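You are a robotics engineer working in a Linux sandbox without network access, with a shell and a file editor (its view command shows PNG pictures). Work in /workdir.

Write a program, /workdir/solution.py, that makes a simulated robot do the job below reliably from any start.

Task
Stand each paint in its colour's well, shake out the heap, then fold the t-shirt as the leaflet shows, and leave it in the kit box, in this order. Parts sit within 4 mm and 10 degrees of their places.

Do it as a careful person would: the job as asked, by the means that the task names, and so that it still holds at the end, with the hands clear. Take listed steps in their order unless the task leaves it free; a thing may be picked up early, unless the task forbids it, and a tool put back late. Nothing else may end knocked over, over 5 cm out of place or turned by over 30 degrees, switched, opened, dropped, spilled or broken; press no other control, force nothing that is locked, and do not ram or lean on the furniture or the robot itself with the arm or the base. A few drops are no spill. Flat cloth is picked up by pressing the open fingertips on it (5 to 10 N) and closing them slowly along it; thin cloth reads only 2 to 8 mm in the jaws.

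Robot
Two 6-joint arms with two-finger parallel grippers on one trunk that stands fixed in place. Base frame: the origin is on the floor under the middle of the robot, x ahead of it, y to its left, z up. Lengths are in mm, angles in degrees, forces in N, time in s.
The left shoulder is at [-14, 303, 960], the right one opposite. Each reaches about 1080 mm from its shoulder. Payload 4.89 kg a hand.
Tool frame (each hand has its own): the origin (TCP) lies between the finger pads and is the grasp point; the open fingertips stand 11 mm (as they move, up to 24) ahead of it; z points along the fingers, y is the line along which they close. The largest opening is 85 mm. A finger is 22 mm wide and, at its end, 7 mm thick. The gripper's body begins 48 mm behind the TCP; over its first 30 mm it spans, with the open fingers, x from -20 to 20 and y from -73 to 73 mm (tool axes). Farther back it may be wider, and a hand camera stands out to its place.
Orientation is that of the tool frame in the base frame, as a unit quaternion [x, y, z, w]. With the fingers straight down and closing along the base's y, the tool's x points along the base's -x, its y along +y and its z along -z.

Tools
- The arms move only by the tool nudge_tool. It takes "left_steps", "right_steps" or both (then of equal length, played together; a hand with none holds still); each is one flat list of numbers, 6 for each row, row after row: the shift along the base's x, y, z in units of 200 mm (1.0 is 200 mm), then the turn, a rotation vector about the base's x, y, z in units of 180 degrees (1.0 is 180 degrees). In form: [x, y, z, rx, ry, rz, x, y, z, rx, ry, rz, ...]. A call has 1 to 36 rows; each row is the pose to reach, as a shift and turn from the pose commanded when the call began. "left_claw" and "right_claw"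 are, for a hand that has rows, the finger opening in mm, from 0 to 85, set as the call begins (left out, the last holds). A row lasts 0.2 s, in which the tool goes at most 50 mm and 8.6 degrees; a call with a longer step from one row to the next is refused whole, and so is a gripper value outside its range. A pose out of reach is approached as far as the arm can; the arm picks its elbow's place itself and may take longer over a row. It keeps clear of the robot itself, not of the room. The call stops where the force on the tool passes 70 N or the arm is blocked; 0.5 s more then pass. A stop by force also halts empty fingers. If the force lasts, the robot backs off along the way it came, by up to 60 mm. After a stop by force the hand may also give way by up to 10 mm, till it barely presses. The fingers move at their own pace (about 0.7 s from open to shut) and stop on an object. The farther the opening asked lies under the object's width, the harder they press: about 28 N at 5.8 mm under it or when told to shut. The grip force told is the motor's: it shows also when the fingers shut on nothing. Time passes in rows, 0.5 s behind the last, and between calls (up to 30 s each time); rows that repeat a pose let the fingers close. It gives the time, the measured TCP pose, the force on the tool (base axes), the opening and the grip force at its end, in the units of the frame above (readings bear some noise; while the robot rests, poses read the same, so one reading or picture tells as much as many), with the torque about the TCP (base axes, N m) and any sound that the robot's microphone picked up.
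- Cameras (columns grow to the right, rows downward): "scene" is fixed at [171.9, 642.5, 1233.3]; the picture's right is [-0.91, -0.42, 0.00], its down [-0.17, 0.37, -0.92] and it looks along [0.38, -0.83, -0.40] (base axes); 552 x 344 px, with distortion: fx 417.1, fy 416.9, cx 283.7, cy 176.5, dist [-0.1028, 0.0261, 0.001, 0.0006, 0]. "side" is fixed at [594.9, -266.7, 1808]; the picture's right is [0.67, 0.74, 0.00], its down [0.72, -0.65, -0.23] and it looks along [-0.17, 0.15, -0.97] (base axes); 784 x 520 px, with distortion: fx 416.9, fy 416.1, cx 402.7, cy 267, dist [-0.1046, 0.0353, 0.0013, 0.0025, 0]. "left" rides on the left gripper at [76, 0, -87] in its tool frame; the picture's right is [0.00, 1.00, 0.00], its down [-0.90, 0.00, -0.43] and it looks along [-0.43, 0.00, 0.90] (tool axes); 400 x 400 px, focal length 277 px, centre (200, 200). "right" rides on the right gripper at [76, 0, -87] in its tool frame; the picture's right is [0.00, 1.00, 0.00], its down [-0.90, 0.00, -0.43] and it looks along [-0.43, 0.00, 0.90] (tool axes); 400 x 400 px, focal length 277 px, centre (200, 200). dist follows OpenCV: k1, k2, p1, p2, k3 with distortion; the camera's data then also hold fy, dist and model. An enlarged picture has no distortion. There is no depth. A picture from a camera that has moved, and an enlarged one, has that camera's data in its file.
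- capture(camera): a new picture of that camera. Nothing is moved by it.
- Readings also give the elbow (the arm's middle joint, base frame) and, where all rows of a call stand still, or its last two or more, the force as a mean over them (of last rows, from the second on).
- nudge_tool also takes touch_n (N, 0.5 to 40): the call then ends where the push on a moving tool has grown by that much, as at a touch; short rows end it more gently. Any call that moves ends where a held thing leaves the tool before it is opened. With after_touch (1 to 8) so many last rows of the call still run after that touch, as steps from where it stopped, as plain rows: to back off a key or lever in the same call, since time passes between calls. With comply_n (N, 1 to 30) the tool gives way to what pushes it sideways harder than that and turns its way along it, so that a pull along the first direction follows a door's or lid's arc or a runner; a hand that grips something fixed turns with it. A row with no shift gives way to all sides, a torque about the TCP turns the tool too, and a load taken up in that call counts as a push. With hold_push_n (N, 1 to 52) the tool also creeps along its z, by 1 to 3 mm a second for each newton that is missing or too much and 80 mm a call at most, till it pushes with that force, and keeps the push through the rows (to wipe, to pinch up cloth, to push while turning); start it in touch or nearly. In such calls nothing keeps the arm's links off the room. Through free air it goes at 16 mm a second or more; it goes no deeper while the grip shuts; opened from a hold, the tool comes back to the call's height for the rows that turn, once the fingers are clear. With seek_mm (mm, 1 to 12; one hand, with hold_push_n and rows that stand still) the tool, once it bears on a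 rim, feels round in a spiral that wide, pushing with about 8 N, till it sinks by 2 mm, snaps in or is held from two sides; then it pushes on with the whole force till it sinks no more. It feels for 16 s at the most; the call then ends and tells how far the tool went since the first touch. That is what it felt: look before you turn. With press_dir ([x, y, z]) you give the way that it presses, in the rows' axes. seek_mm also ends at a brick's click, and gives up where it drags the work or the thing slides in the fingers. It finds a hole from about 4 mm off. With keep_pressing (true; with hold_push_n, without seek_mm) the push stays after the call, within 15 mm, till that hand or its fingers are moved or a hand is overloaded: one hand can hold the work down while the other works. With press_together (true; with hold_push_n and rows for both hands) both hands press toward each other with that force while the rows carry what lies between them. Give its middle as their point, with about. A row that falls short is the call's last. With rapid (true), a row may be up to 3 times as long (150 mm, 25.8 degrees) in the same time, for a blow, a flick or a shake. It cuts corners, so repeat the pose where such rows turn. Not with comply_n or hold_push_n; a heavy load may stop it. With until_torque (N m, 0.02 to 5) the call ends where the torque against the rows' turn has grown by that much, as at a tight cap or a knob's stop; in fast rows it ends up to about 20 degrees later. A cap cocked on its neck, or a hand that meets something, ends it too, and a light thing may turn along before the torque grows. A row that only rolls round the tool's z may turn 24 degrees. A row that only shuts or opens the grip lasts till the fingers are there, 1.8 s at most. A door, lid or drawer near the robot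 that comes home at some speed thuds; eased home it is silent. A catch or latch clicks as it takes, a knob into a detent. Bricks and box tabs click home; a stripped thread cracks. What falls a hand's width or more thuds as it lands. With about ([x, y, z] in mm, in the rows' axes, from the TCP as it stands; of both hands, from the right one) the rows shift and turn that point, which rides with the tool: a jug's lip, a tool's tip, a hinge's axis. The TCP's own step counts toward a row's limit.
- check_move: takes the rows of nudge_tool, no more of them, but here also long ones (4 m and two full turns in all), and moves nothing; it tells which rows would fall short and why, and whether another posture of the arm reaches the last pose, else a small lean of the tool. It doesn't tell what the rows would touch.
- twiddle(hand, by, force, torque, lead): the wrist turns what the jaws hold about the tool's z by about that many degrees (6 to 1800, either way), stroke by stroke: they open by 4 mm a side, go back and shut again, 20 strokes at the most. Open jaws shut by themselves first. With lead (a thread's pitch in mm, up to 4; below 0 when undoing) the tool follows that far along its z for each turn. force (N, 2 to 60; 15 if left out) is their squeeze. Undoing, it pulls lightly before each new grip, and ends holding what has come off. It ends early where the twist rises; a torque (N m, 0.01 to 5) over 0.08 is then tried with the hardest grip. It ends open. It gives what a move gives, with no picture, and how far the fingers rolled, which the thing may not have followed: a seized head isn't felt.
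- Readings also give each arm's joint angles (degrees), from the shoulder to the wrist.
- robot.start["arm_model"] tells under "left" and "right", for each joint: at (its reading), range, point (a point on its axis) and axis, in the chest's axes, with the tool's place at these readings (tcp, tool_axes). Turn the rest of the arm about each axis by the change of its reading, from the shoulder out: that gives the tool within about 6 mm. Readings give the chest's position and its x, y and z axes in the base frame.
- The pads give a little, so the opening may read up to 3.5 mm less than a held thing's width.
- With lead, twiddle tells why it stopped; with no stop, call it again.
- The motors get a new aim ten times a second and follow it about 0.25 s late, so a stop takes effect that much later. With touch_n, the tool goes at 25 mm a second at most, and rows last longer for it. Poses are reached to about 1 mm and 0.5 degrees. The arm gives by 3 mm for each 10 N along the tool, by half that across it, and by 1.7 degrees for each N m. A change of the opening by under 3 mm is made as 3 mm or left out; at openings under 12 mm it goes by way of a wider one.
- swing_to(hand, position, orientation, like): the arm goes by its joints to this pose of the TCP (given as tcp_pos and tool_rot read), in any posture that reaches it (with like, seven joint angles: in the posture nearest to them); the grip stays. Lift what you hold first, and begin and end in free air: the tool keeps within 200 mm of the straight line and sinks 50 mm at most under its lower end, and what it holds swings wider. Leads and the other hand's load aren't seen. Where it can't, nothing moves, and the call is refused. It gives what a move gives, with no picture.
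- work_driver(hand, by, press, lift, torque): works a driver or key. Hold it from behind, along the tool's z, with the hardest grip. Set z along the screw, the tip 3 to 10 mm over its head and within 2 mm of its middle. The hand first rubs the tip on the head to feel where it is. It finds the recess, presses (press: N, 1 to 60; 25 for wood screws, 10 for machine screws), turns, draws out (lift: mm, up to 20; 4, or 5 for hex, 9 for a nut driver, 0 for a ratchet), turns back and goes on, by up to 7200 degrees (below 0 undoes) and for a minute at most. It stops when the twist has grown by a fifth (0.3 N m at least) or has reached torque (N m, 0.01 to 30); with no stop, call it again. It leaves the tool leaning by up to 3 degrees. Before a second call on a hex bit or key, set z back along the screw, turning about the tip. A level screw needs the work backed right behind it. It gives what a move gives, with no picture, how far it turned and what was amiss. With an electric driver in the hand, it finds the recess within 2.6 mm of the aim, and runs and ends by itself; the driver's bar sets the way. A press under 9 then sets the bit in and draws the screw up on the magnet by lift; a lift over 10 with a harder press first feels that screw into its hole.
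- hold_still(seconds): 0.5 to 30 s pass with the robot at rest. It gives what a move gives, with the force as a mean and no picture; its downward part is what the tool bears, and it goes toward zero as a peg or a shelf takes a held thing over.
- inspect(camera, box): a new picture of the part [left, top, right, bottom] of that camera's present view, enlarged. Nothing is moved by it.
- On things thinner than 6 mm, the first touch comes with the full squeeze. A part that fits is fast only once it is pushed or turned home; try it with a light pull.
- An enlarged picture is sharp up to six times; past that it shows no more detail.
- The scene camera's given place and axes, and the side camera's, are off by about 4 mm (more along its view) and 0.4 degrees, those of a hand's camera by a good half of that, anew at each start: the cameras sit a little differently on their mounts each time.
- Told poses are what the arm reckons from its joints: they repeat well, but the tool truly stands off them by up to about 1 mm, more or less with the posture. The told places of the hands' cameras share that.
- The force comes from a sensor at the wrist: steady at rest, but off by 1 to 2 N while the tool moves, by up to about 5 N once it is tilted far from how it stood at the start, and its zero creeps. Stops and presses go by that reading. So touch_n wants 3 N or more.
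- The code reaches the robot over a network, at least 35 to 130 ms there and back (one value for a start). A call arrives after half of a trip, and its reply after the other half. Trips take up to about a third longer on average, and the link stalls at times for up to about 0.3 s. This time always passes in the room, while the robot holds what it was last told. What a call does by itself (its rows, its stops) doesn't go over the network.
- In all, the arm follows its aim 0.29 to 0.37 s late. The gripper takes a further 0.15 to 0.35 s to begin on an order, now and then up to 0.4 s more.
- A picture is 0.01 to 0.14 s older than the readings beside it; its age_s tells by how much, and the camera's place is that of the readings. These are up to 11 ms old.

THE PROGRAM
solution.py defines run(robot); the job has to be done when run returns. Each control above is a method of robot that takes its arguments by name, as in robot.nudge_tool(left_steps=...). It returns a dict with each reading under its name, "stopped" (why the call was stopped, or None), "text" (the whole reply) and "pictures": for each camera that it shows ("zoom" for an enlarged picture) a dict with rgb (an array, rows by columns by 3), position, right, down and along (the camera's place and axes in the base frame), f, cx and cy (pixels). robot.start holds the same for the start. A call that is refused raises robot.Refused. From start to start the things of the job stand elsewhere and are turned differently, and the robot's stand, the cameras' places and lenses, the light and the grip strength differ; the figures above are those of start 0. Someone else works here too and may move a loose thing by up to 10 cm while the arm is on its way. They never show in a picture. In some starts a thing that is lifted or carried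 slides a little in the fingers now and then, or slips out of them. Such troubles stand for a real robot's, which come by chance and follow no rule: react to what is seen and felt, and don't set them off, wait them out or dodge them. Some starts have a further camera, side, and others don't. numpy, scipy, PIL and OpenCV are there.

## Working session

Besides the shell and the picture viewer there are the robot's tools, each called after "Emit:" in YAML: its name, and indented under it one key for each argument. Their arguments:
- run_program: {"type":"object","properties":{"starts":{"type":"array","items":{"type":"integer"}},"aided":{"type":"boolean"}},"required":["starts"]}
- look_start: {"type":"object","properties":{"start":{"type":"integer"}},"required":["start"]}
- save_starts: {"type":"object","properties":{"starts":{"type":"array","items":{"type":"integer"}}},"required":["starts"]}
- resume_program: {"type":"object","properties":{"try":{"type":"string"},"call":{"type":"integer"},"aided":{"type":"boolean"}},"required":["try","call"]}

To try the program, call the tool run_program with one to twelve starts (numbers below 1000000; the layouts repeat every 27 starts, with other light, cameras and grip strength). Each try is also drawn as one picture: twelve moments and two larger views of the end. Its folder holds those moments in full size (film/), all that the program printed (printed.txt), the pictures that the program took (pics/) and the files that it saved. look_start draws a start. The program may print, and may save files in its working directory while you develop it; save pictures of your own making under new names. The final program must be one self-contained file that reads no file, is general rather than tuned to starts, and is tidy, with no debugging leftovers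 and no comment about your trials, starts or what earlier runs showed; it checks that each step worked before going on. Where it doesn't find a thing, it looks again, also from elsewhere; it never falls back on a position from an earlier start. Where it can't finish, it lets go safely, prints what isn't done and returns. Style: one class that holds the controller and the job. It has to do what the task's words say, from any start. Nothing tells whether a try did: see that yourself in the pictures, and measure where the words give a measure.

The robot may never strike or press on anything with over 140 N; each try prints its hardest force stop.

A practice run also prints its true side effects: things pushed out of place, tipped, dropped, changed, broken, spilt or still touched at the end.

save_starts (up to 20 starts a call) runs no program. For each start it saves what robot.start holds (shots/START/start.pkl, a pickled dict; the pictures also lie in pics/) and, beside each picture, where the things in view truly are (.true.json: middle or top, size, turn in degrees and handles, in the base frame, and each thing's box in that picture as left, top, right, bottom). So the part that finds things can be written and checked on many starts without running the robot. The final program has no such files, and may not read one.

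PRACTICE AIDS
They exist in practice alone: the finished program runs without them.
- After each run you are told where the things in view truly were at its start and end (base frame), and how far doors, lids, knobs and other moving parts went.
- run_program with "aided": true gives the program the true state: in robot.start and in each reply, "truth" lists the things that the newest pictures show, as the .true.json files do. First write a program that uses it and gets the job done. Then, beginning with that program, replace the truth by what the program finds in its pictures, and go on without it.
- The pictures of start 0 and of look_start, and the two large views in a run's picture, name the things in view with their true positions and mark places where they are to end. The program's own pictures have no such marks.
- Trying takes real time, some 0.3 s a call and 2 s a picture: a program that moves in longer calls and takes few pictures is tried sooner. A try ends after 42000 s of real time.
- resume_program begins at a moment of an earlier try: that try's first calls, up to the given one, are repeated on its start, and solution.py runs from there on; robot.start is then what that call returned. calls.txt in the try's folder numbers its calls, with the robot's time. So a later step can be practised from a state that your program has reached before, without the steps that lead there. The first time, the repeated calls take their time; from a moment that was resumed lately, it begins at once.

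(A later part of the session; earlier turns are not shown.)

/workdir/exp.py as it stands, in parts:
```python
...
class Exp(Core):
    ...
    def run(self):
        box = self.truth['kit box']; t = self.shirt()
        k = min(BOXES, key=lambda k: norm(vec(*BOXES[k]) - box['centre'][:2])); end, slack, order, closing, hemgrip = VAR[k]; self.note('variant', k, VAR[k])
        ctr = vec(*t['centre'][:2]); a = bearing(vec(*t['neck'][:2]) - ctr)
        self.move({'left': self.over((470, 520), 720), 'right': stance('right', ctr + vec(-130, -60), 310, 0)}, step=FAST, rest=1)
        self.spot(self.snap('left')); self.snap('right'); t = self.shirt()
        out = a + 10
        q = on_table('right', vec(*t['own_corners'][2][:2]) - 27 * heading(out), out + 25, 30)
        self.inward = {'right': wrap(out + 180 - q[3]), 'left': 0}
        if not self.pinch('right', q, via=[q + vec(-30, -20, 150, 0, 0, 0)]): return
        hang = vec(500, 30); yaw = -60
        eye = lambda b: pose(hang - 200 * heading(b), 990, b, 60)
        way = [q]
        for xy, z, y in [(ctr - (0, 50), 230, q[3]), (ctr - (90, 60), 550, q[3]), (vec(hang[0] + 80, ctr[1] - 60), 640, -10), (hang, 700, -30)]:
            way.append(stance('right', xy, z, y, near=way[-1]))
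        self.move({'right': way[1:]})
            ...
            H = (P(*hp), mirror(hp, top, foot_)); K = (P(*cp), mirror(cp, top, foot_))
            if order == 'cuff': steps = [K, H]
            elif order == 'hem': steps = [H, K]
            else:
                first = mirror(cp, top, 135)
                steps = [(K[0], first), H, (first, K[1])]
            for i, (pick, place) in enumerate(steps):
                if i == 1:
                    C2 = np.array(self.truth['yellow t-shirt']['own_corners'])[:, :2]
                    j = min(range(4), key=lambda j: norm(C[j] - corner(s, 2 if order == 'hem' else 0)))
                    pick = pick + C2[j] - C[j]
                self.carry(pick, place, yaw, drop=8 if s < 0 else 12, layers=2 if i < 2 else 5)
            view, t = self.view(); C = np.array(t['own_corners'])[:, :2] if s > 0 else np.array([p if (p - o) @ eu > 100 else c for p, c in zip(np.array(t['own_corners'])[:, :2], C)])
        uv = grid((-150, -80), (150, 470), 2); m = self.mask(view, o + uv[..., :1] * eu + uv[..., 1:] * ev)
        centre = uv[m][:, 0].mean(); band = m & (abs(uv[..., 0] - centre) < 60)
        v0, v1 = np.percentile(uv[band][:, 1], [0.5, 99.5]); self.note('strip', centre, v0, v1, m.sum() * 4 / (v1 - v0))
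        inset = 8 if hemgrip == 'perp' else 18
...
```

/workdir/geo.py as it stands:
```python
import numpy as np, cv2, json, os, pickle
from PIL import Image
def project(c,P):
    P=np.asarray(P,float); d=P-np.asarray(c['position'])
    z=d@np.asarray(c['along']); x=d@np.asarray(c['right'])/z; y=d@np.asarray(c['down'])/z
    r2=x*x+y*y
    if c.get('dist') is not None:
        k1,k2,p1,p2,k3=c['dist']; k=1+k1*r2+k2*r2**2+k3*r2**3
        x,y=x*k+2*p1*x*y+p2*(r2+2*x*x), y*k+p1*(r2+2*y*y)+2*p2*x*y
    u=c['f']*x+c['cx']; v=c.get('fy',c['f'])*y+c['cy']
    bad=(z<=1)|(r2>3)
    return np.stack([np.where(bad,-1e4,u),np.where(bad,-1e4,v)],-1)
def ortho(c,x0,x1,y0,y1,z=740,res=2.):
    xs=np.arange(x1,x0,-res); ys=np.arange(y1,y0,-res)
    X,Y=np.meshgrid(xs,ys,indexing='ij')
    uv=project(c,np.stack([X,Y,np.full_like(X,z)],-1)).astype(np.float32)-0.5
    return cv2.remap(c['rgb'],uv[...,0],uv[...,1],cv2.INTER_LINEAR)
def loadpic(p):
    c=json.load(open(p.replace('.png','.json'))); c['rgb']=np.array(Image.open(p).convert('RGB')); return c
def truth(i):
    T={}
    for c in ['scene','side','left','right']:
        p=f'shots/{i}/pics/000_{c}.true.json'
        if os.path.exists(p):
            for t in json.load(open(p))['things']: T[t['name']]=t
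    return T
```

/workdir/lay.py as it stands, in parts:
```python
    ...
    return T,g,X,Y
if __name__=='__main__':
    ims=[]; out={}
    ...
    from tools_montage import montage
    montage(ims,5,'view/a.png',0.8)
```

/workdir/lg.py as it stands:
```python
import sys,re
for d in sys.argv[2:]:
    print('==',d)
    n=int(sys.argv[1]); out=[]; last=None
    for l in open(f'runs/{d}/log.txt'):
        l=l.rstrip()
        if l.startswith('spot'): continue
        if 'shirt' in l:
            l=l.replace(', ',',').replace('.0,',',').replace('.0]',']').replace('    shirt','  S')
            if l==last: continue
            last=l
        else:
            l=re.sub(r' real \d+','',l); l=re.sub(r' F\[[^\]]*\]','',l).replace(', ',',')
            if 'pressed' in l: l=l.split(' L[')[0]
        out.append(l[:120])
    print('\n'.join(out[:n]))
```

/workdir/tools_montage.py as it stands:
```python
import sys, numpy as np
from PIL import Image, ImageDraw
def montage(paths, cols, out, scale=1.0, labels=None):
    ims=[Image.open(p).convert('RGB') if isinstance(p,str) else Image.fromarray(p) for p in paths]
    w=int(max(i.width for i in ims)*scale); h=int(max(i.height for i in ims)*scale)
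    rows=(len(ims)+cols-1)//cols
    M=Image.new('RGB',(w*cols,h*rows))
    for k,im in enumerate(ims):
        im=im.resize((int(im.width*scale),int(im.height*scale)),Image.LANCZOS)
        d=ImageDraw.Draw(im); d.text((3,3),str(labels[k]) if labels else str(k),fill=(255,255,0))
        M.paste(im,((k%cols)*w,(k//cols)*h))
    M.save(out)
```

View /workdir/runs/007_start14/film.png

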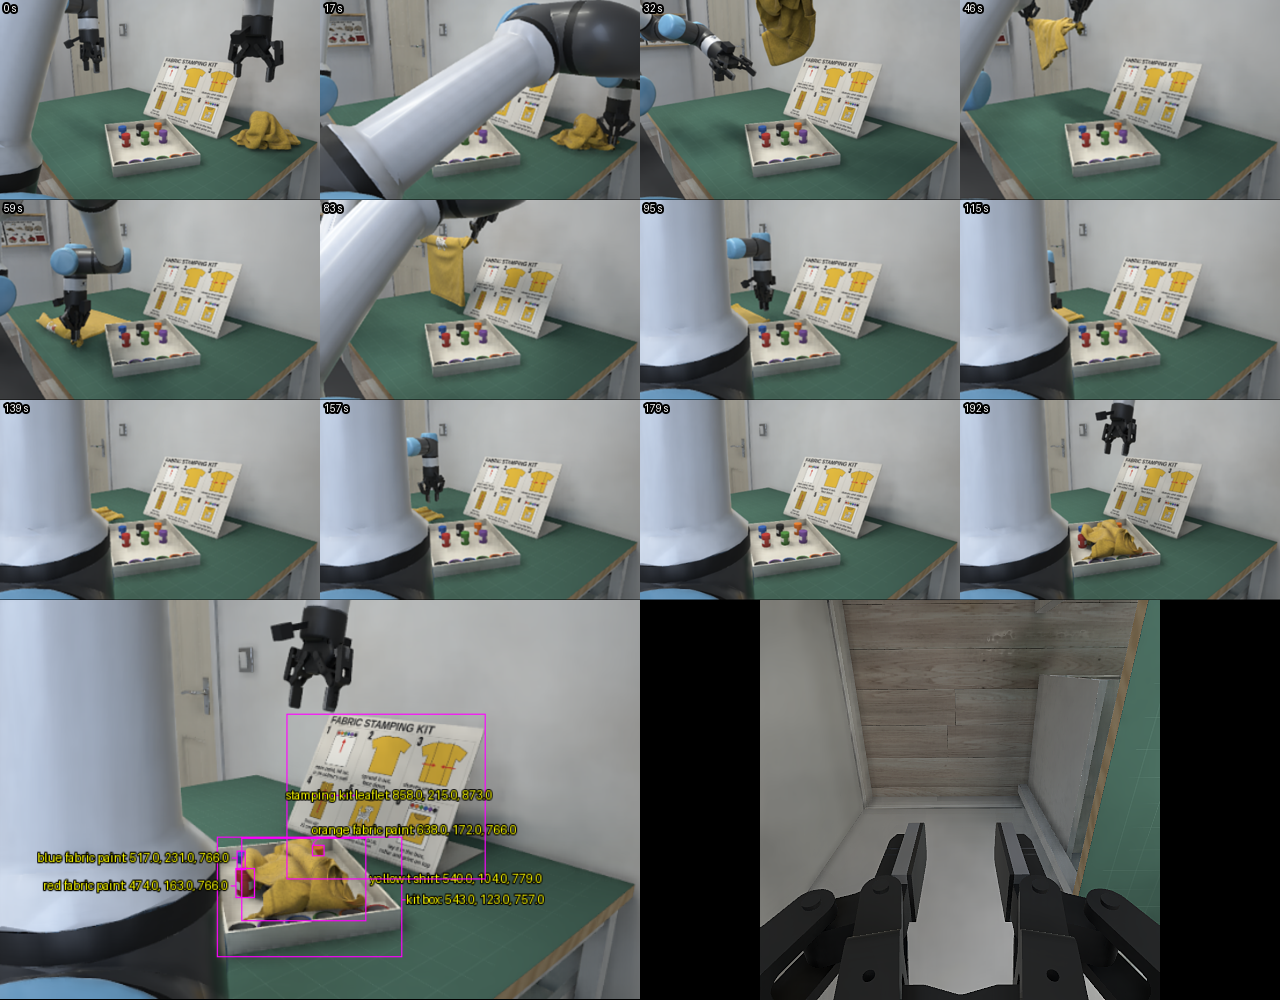

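```bash
cd /workdir && cat > t4.py <<'E'
from geo import *
from tools_montage import montage
import glob
ims=[]
for k in (14,6):
    c=loadpic(sorted(glob.glob(f'runs/007_start{k}/pics/*_right.png'))[1]); t=truth(k)['yellow t-shirt']; x,y=t['centre'][:2]
    im=ortho(c,x-150,x+150,y-170,y+150,745,.6).copy()
    for i,p in enumerate(t['own_corners']+[t['neck']]):
        q=(int((y+150-p[1])/.6),int((x+150-p[0])/.6)); cv2.circle(im,q,4,(255,0,255),-1); cv2.putText(im,str(i+1),q,0,.7,(255,255,255),2)
    ims.append(im)
montage(ims,2,'view/a.png')
z=sorted(glob.glob('runs/007_start14/pics/*_zoom.png')); print(len(z))
l=sorted(glob.glob('runs/007_start14/pics/*_left.png')); print([p[-12:] for p in l])
montage(z+[l[-1]],3,'view/b.png',.75)
E
python t4.py; python lg.py 80 007_start14 | tail -n +26 | grep -v "pressed" | sed 's/ R\[.*//' 
```

```text
5
['000_left.png', '002_left.png', '018_left.png', '020_left.png', '023_left.png', '025_left.png', '038_left.png', '057_left.png', '082_left.png', '106_left.png', '120_left.png', '134_left.png']
[86.9s] laid L[351,732,777,115,0,0] o4.9
[92.8s] view L[536,510,1280,0,-12,0] o85.1
  S [[637,671,750],[636,360,747],[346,286,764],[351,758,741]] [427,516,746] 0.71 767.0
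frame [array([155.,349.]),array([-155., 355.]),array([-236.,  67.]),array([236., 61.])]
[102.3s] pinched L[615,373,766,-1,0,0] o3.0
[104.1s] carried L[617,483,770,-1,0,0] o2.7
  S [[645,678,742],[633,477,755],[396,295,763],[366,756,741]] [432,513,746] 0.63 774.0
[112.2s] pinched L[430,328,764,-1,0,0] o0.0
[118.4s] pinched L[430,328,764,-1,0,0] o0.0
[120.9s] carried L[385,547,770,-1,0,0] o0.0
  S [[646,679,742],[632,477,755],[393,296,764],[367,758,741]] [432,516,746] 0.61 809.0
[125.8s] view L[536,510,1279,0,-12,0] o85.1
  S [[646,679,742],[632,478,755],[385,296,762],[369,758,741]] [434,515,746] 0.62 772.0
[131.1s] pinched L[624,668,766,-2,0,0] o2.3
[133.0s] carried L[620,540,774,-1,0,0] o2.3
  S [[640,542,751],[635,488,755],[385,295,762],[440,750,741]] [438,517,746] 0.52 771.0
[141.6s] pinched L[473,715,764,-1,0,0] o0.0
[147.3s] pinched L[472,715,764,-1,0,0] o0.0
[150.0s] carried L[396,494,774,-1,0,0] o0.0
  S [[640,542,751],[635,488,755],[384,295,762],[440,750,741]] [439,517,746] 0.53 771.0
[154.9s] view L[536,510,1279,0,-12,0] o84.7
strip 2.8264973 62.0 363.5400000000009 223.47947204350933
[161.3s] pinched L[640,519,766,89,0,0] o2.7
[164.2s] carried L[485,522,780,89,0,0] o2.7
  S [[487,541,778],[491,507,775],[396,295,762],[439,751,741]] [454,518,746] 0.42 787.0
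[169.3s] view L[536,510,1279,0,-12,0] o85.1
packet 6.7800694 78.0 274.0 264.18367346938777
[175.7s] pinched L[546,525,772,89,0,0] o6.5
  S [[348,533,1051],[334,507,1029],[494,532,750],[494,606,772]] [276,529,758] 0.15 1085.0
[183.0s] over box L[508,43,1089,-24,0,0] o5.7
[187.5s] in box L[592,234,783,-24,0,0] o5.3
  S [[618,258,755],[485,149,755],[427,61,746],[560,-36,782]] [516,102,754] 0.24 827.0
{'name': 'yellow t-shirt','centre': [540,104,779],'corners': [[425,33,769],[560,-36,782],[629,257,756],[508,218,790]],'t
```

View /workdir/view/a.png

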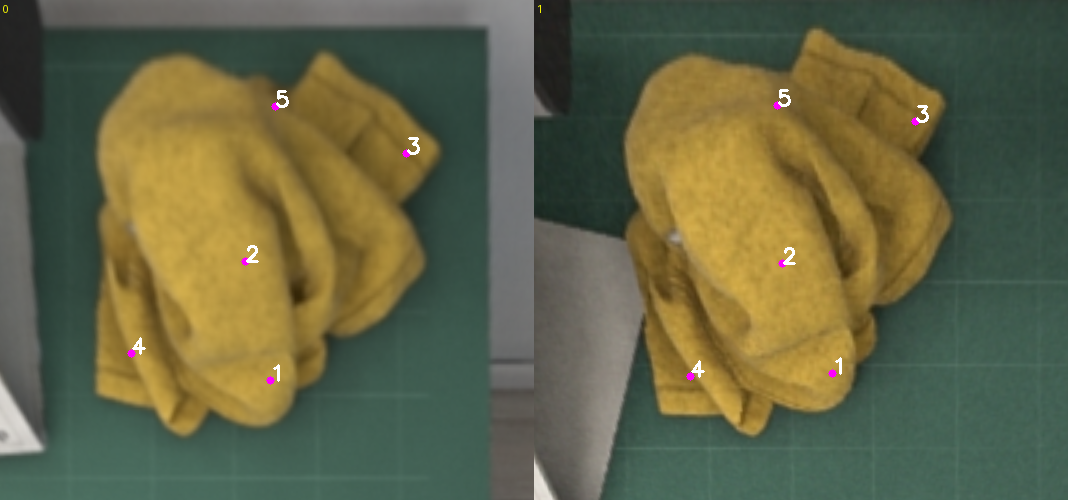

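View /workdir/view/b.png

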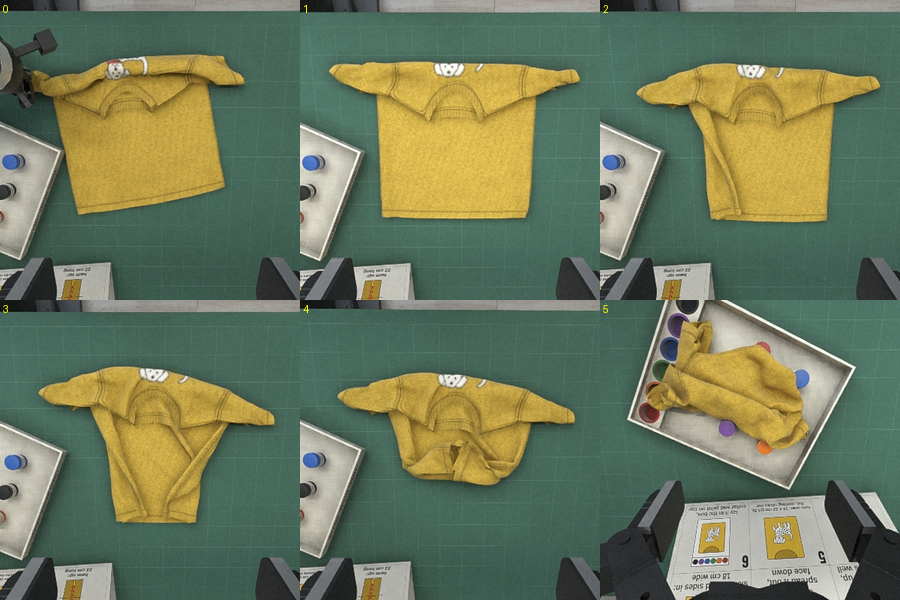

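```bash
cd /workdir && python lg.py 22 007_start23 007_start3 007_start1 | grep -v "pressed\|variant" | sed 's/ L\[[^]]*\]/ L/; s/ R\[[^]]*\]/ R/' | awk 'NR%1==0' | cut -c1-100 | grep -v "pair\|stopped"; cat > t4.py <<'E'
from geo import *
from tools_montage import montage
import glob
def ov(p,x0,x1,y0,y1,res=1,z=744):
    im=ortho(loadpic(p),x0,x1,y0,y1,z,res).copy()
    for x in range(x0//50*50,x1,50): cv2.line(im,(0,int((x1-x)/res)),(12,int((x1-x)/res)),(255,255,255)); cv2.putText(im,str(x),(14,int((x1-x)/res)+4),0,.35,(255,255,255))
    for y in range(y0//50*50,y1,50): cv2.line(im,(int((y1-y)/res),0),(int((y1-y)/res),12),(255,255,255)); cv2.putText(im,str(y),(int((y1-y)/res)-10,24),0,.35,(255,255,255))
    return im
if __name__=='__main__':
    z=sorted(glob.glob('runs/007_start14/pics/*_zoom.png'))
    montage([ov(z[1],270,710,210,820,.6)],1,'view/a.png')
    ims=[]
    for k in (23,3,1,6,8):
        z=sorted(glob.glob(f'runs/007_start{k}/pics/*_zoom.png')); ims+=z[:2]
    montage(ims,4,'view/b.png',.75)
E
python t4.py
```

```text
== 007_start23
  S [[869,10,741],[942,11,741],[987,-97,741],[901,88,745]] [1029,-25,745] 0.21 851.0
[12.0s] pinched L o85.1 R o1.6
[16.4s] pinched L o85.1 R o2.0
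[24.2s] shaken L o85.1 R o2.0
  S [[497,-11,1266],[479,6,1312],[509,-76,1101],[430,113,1047]] [536,35,1006] 0.16 1444.0
  S [[497,-11,1266],[479,6,1312],[509,-76,1101],[430,113,1047]] [536,35,1006] 0.15 1444.0
  S [[498,-13,1266],[479,5,1312],[509,-78,1102],[432,102,1047]] [537,31,1006] 0.15 1444.0
[38.9s] air grasp L o2.3 R o2.0
[47.6s] taut 469 L o2.0 R o2.0
  S [[585,465,1022],[551,386,1042],[669,442,861],[647,773,1150]] [692,673,954] 0.27 1171.0
[56.5s] laid L o2.0 R o1.6
[61.6s] view L o85.1 R o1.6
  S [[493,432,745],[464,380,742],[694,400,751],[361,609,744]] [598,632,770] 0.56 781.0
[67.2s] pinched L o4.9 R o1.6
== 007_start3
  S [[876,-110,741],[949,-116,741],[985,-227,741],[915,-35,741]] [1033,-159,745] 0.2 851.0
[11.6s] pinched L o85.2 R o0.0
[16.8s] pinched L o85.2 R o1.9
[24.9s] shaken L o85.2 R o1.6
  S [[487,14,1258],[487,14,1314],[491,-83,1106],[470,123,1048]] [551,27,1017] 0.17 1443.0
  S [[487,14,1257],[486,14,1314],[491,-83,1106],[470,124,1048]] [551,27,1017] 0.17 1443.0
  S [[487,13,1258],[486,14,1314],[489,-83,1107],[471,121,1047]] [551,25,1017] 0.17 1443.0
[36.8s] air grasp L o1.6 R o1.6
[44.1s] taut 458 L o1.6 R o1.6
  S [[596,315,1021],[573,225,1038],[686,307,868],[584,637,1151]] [656,532,955] 0.29 1174.0
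[52.9s] laid L o1.6 R o1.6
[57.7s] view L o85.2 R o1.6
  S [[516,271,744],[489,207,742],[697,268,750],[356,447,741]] [569,482,771] 0.57 783.0
[63.6s] pinched L o4.3 R o1.6
[71.0s] taut 370 L o4.0 R o1.6
== 007_start1
  S [[781,-201,741],[853,-217,741],[873,-331,741],[830,-132,741]] [930,-270,745] 0.21 851.0
[11.0s] pinched L o85.1 R o1.6
[19.6s] pinched L o85.1 R o2.9
[27.7s] shaken L o85.1 R o2.4
  S [[496,-3,1262],[501,-3,1316],[556,-24,1072],[440,99,1033]] [531,55,979] 0.14 1444.0
  S [[496,-3,1262],[501,-3,1316],[556,-24,1071],[440,100,1033]] [531,55,979] 0.14 1444.0
  S [[496,-5,1263],[502,-5,1317],[557,-27,1072],[441,84,1032]] [531,47,979] 0.14 1444.0
[39.4s] air grasp L o0.0 R o2.4
[47.8s] taut 485 L o0.0 R o2.4
  S [[481,342,996],[482,341,1043],[515,290,795],[497,458,765]] [537,346,742] 0.13 1177.0
[56.7s] laid L o0.0 R o2.4
[61.8s] view L o85.1 R o2.4
  S [[424,325,744],[381,340,751],[541,258,741],[512,450,752]] [539,342,742] 0.27 813.0
[71.4s] pinched L o3.2 R o2.4
[78.9s] taut 317 L o3.2 R o2.4
  S [[643,415,935],[634,378,981],[688,417,741],[785,675,1109]] [766,624,865] 0.21 1117.0
```

View /workdir/view/a.png

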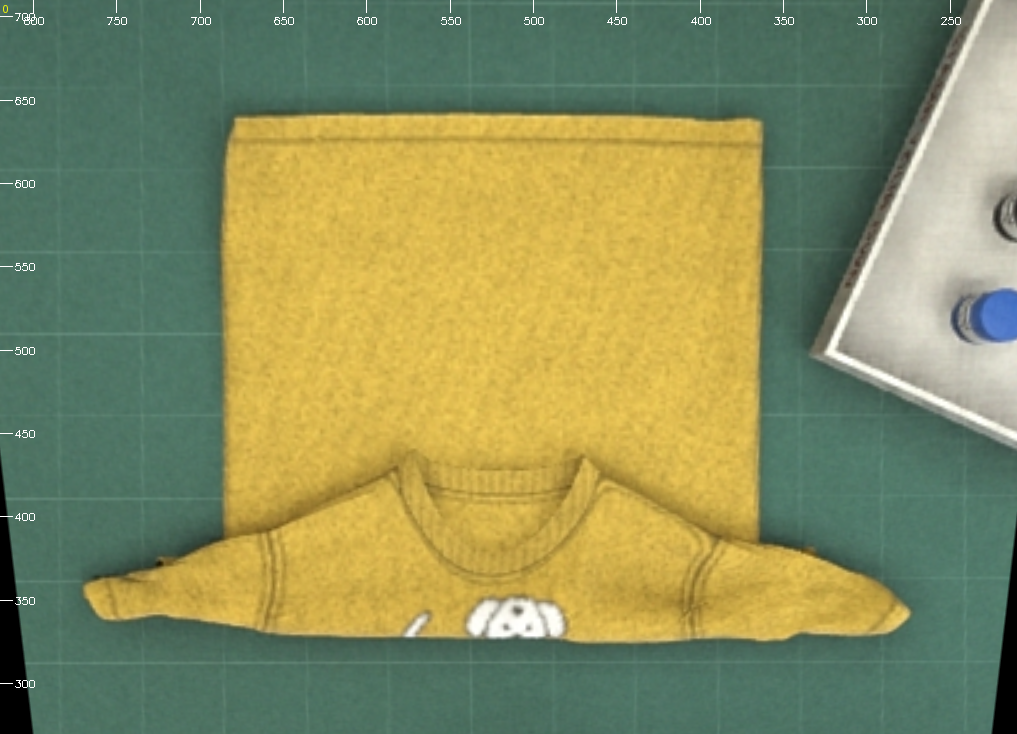

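View /workdir/view/b.png

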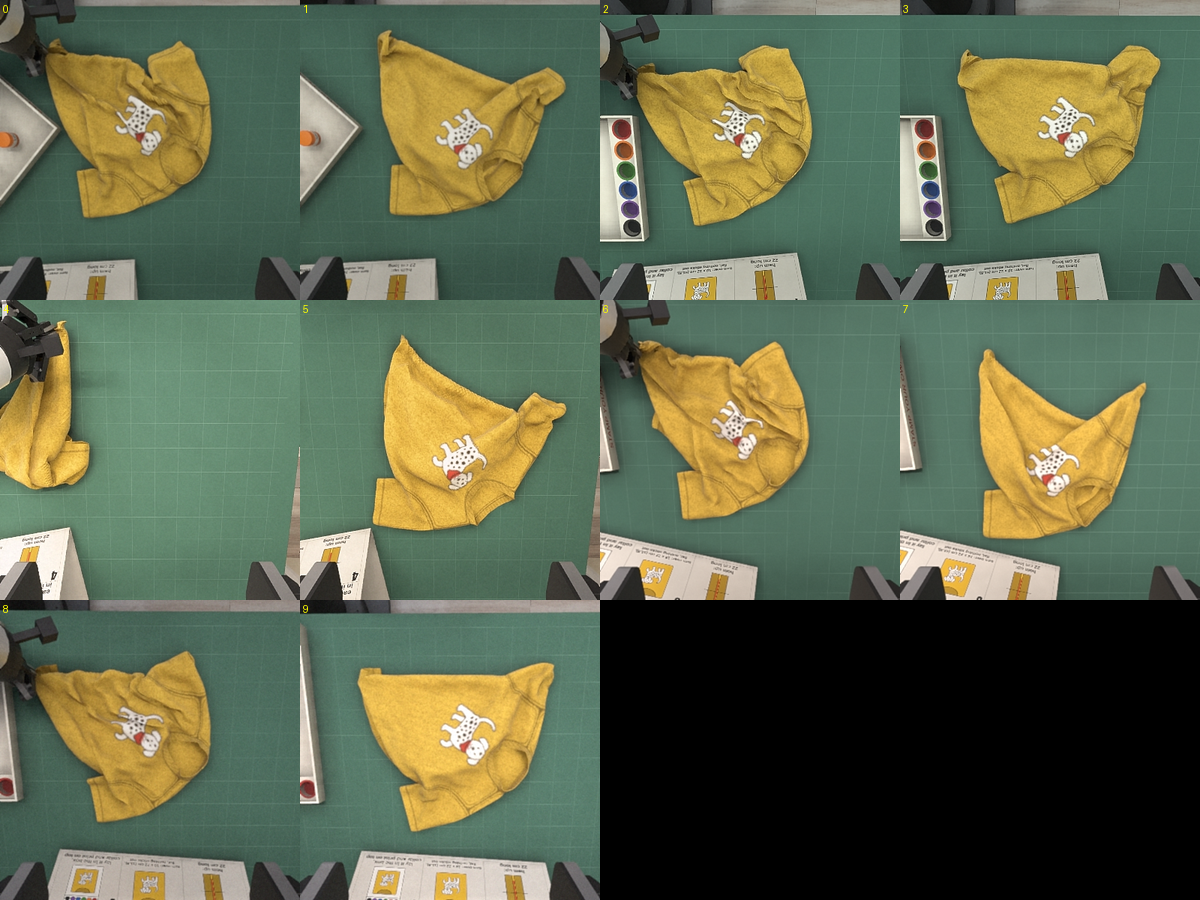

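```bash
cd /workdir
ls runs/005_start7/pics/*.png | xargs -n1 basename | tr '\n' ' '; python - <<'E'
from geo import *
from tools_montage import montage
import glob
ps=sorted(glob.glob('runs/005_start7/pics/*.png'))[4:16]
for p in ps:
    c=loadpic(p); print(p[-14:],np.round(c['position']),np.round(c['along'],2),round(c['f']),c['rgb'].shape)
montage(ps,4,'view/a.png',.9,labels=[p[-14:] for p in ps])
E
```

```text
000_left.png 000_right.png 000_scene.png 000_side.png 002_right.png 003_left.png 005_right.png 006_left.png 011_left.png 014_left.png 016_left.png 019_left.png 021_left.png 023_left.png 026_left.png 028_left.png 030_left.png 032_left.png 036_left.png /002_right.png [ 521. -118. 1429.] [ 0.25  0.   -0.97] 277 (400, 400, 3)
s/003_left.png [ 480.  580. 1460.] [ 0.23 -0.   -0.97] 277 (400, 400, 3)
/005_right.png [ 603. -141. 1325.] [ 0.38  0.   -0.92] 277 (400, 400, 3)
s/006_left.png [ 529.  608. 1458.] [ 0.24  0.   -0.97] 277 (400, 400, 3)
s/011_left.png [ 380.   90. 1195.] [-0.2   0.12 -0.97] 277 (400, 400, 3)
s/014_left.png [ 353.   42. 1160.] [ 0.23 -0.05 -0.97] 277 (400, 400, 3)
s/016_left.png [ 353.   42. 1160.] [-0.06 -0.22 -0.97] 277 (400, 400, 3)
s/019_left.png [278.  48. 947.] [ 0.42 -0.09 -0.9 ] 277 (400, 400, 3)
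s/021_left.png [277.  50. 886.] [ 0.42 -0.1  -0.9 ] 277 (400, 400, 3)
s/023_left.png [277.  50. 886.] [ 0.42 -0.1  -0.9 ] 277 (400, 400, 3)
s/026_left.png [277.  49. 946.] [ 0.42 -0.1  -0.9 ] 277 (400, 400, 3)
s/028_left.png [292. 203. 947.] [ 0.42 -0.1  -0.9 ] 277 (400, 400, 3)
```

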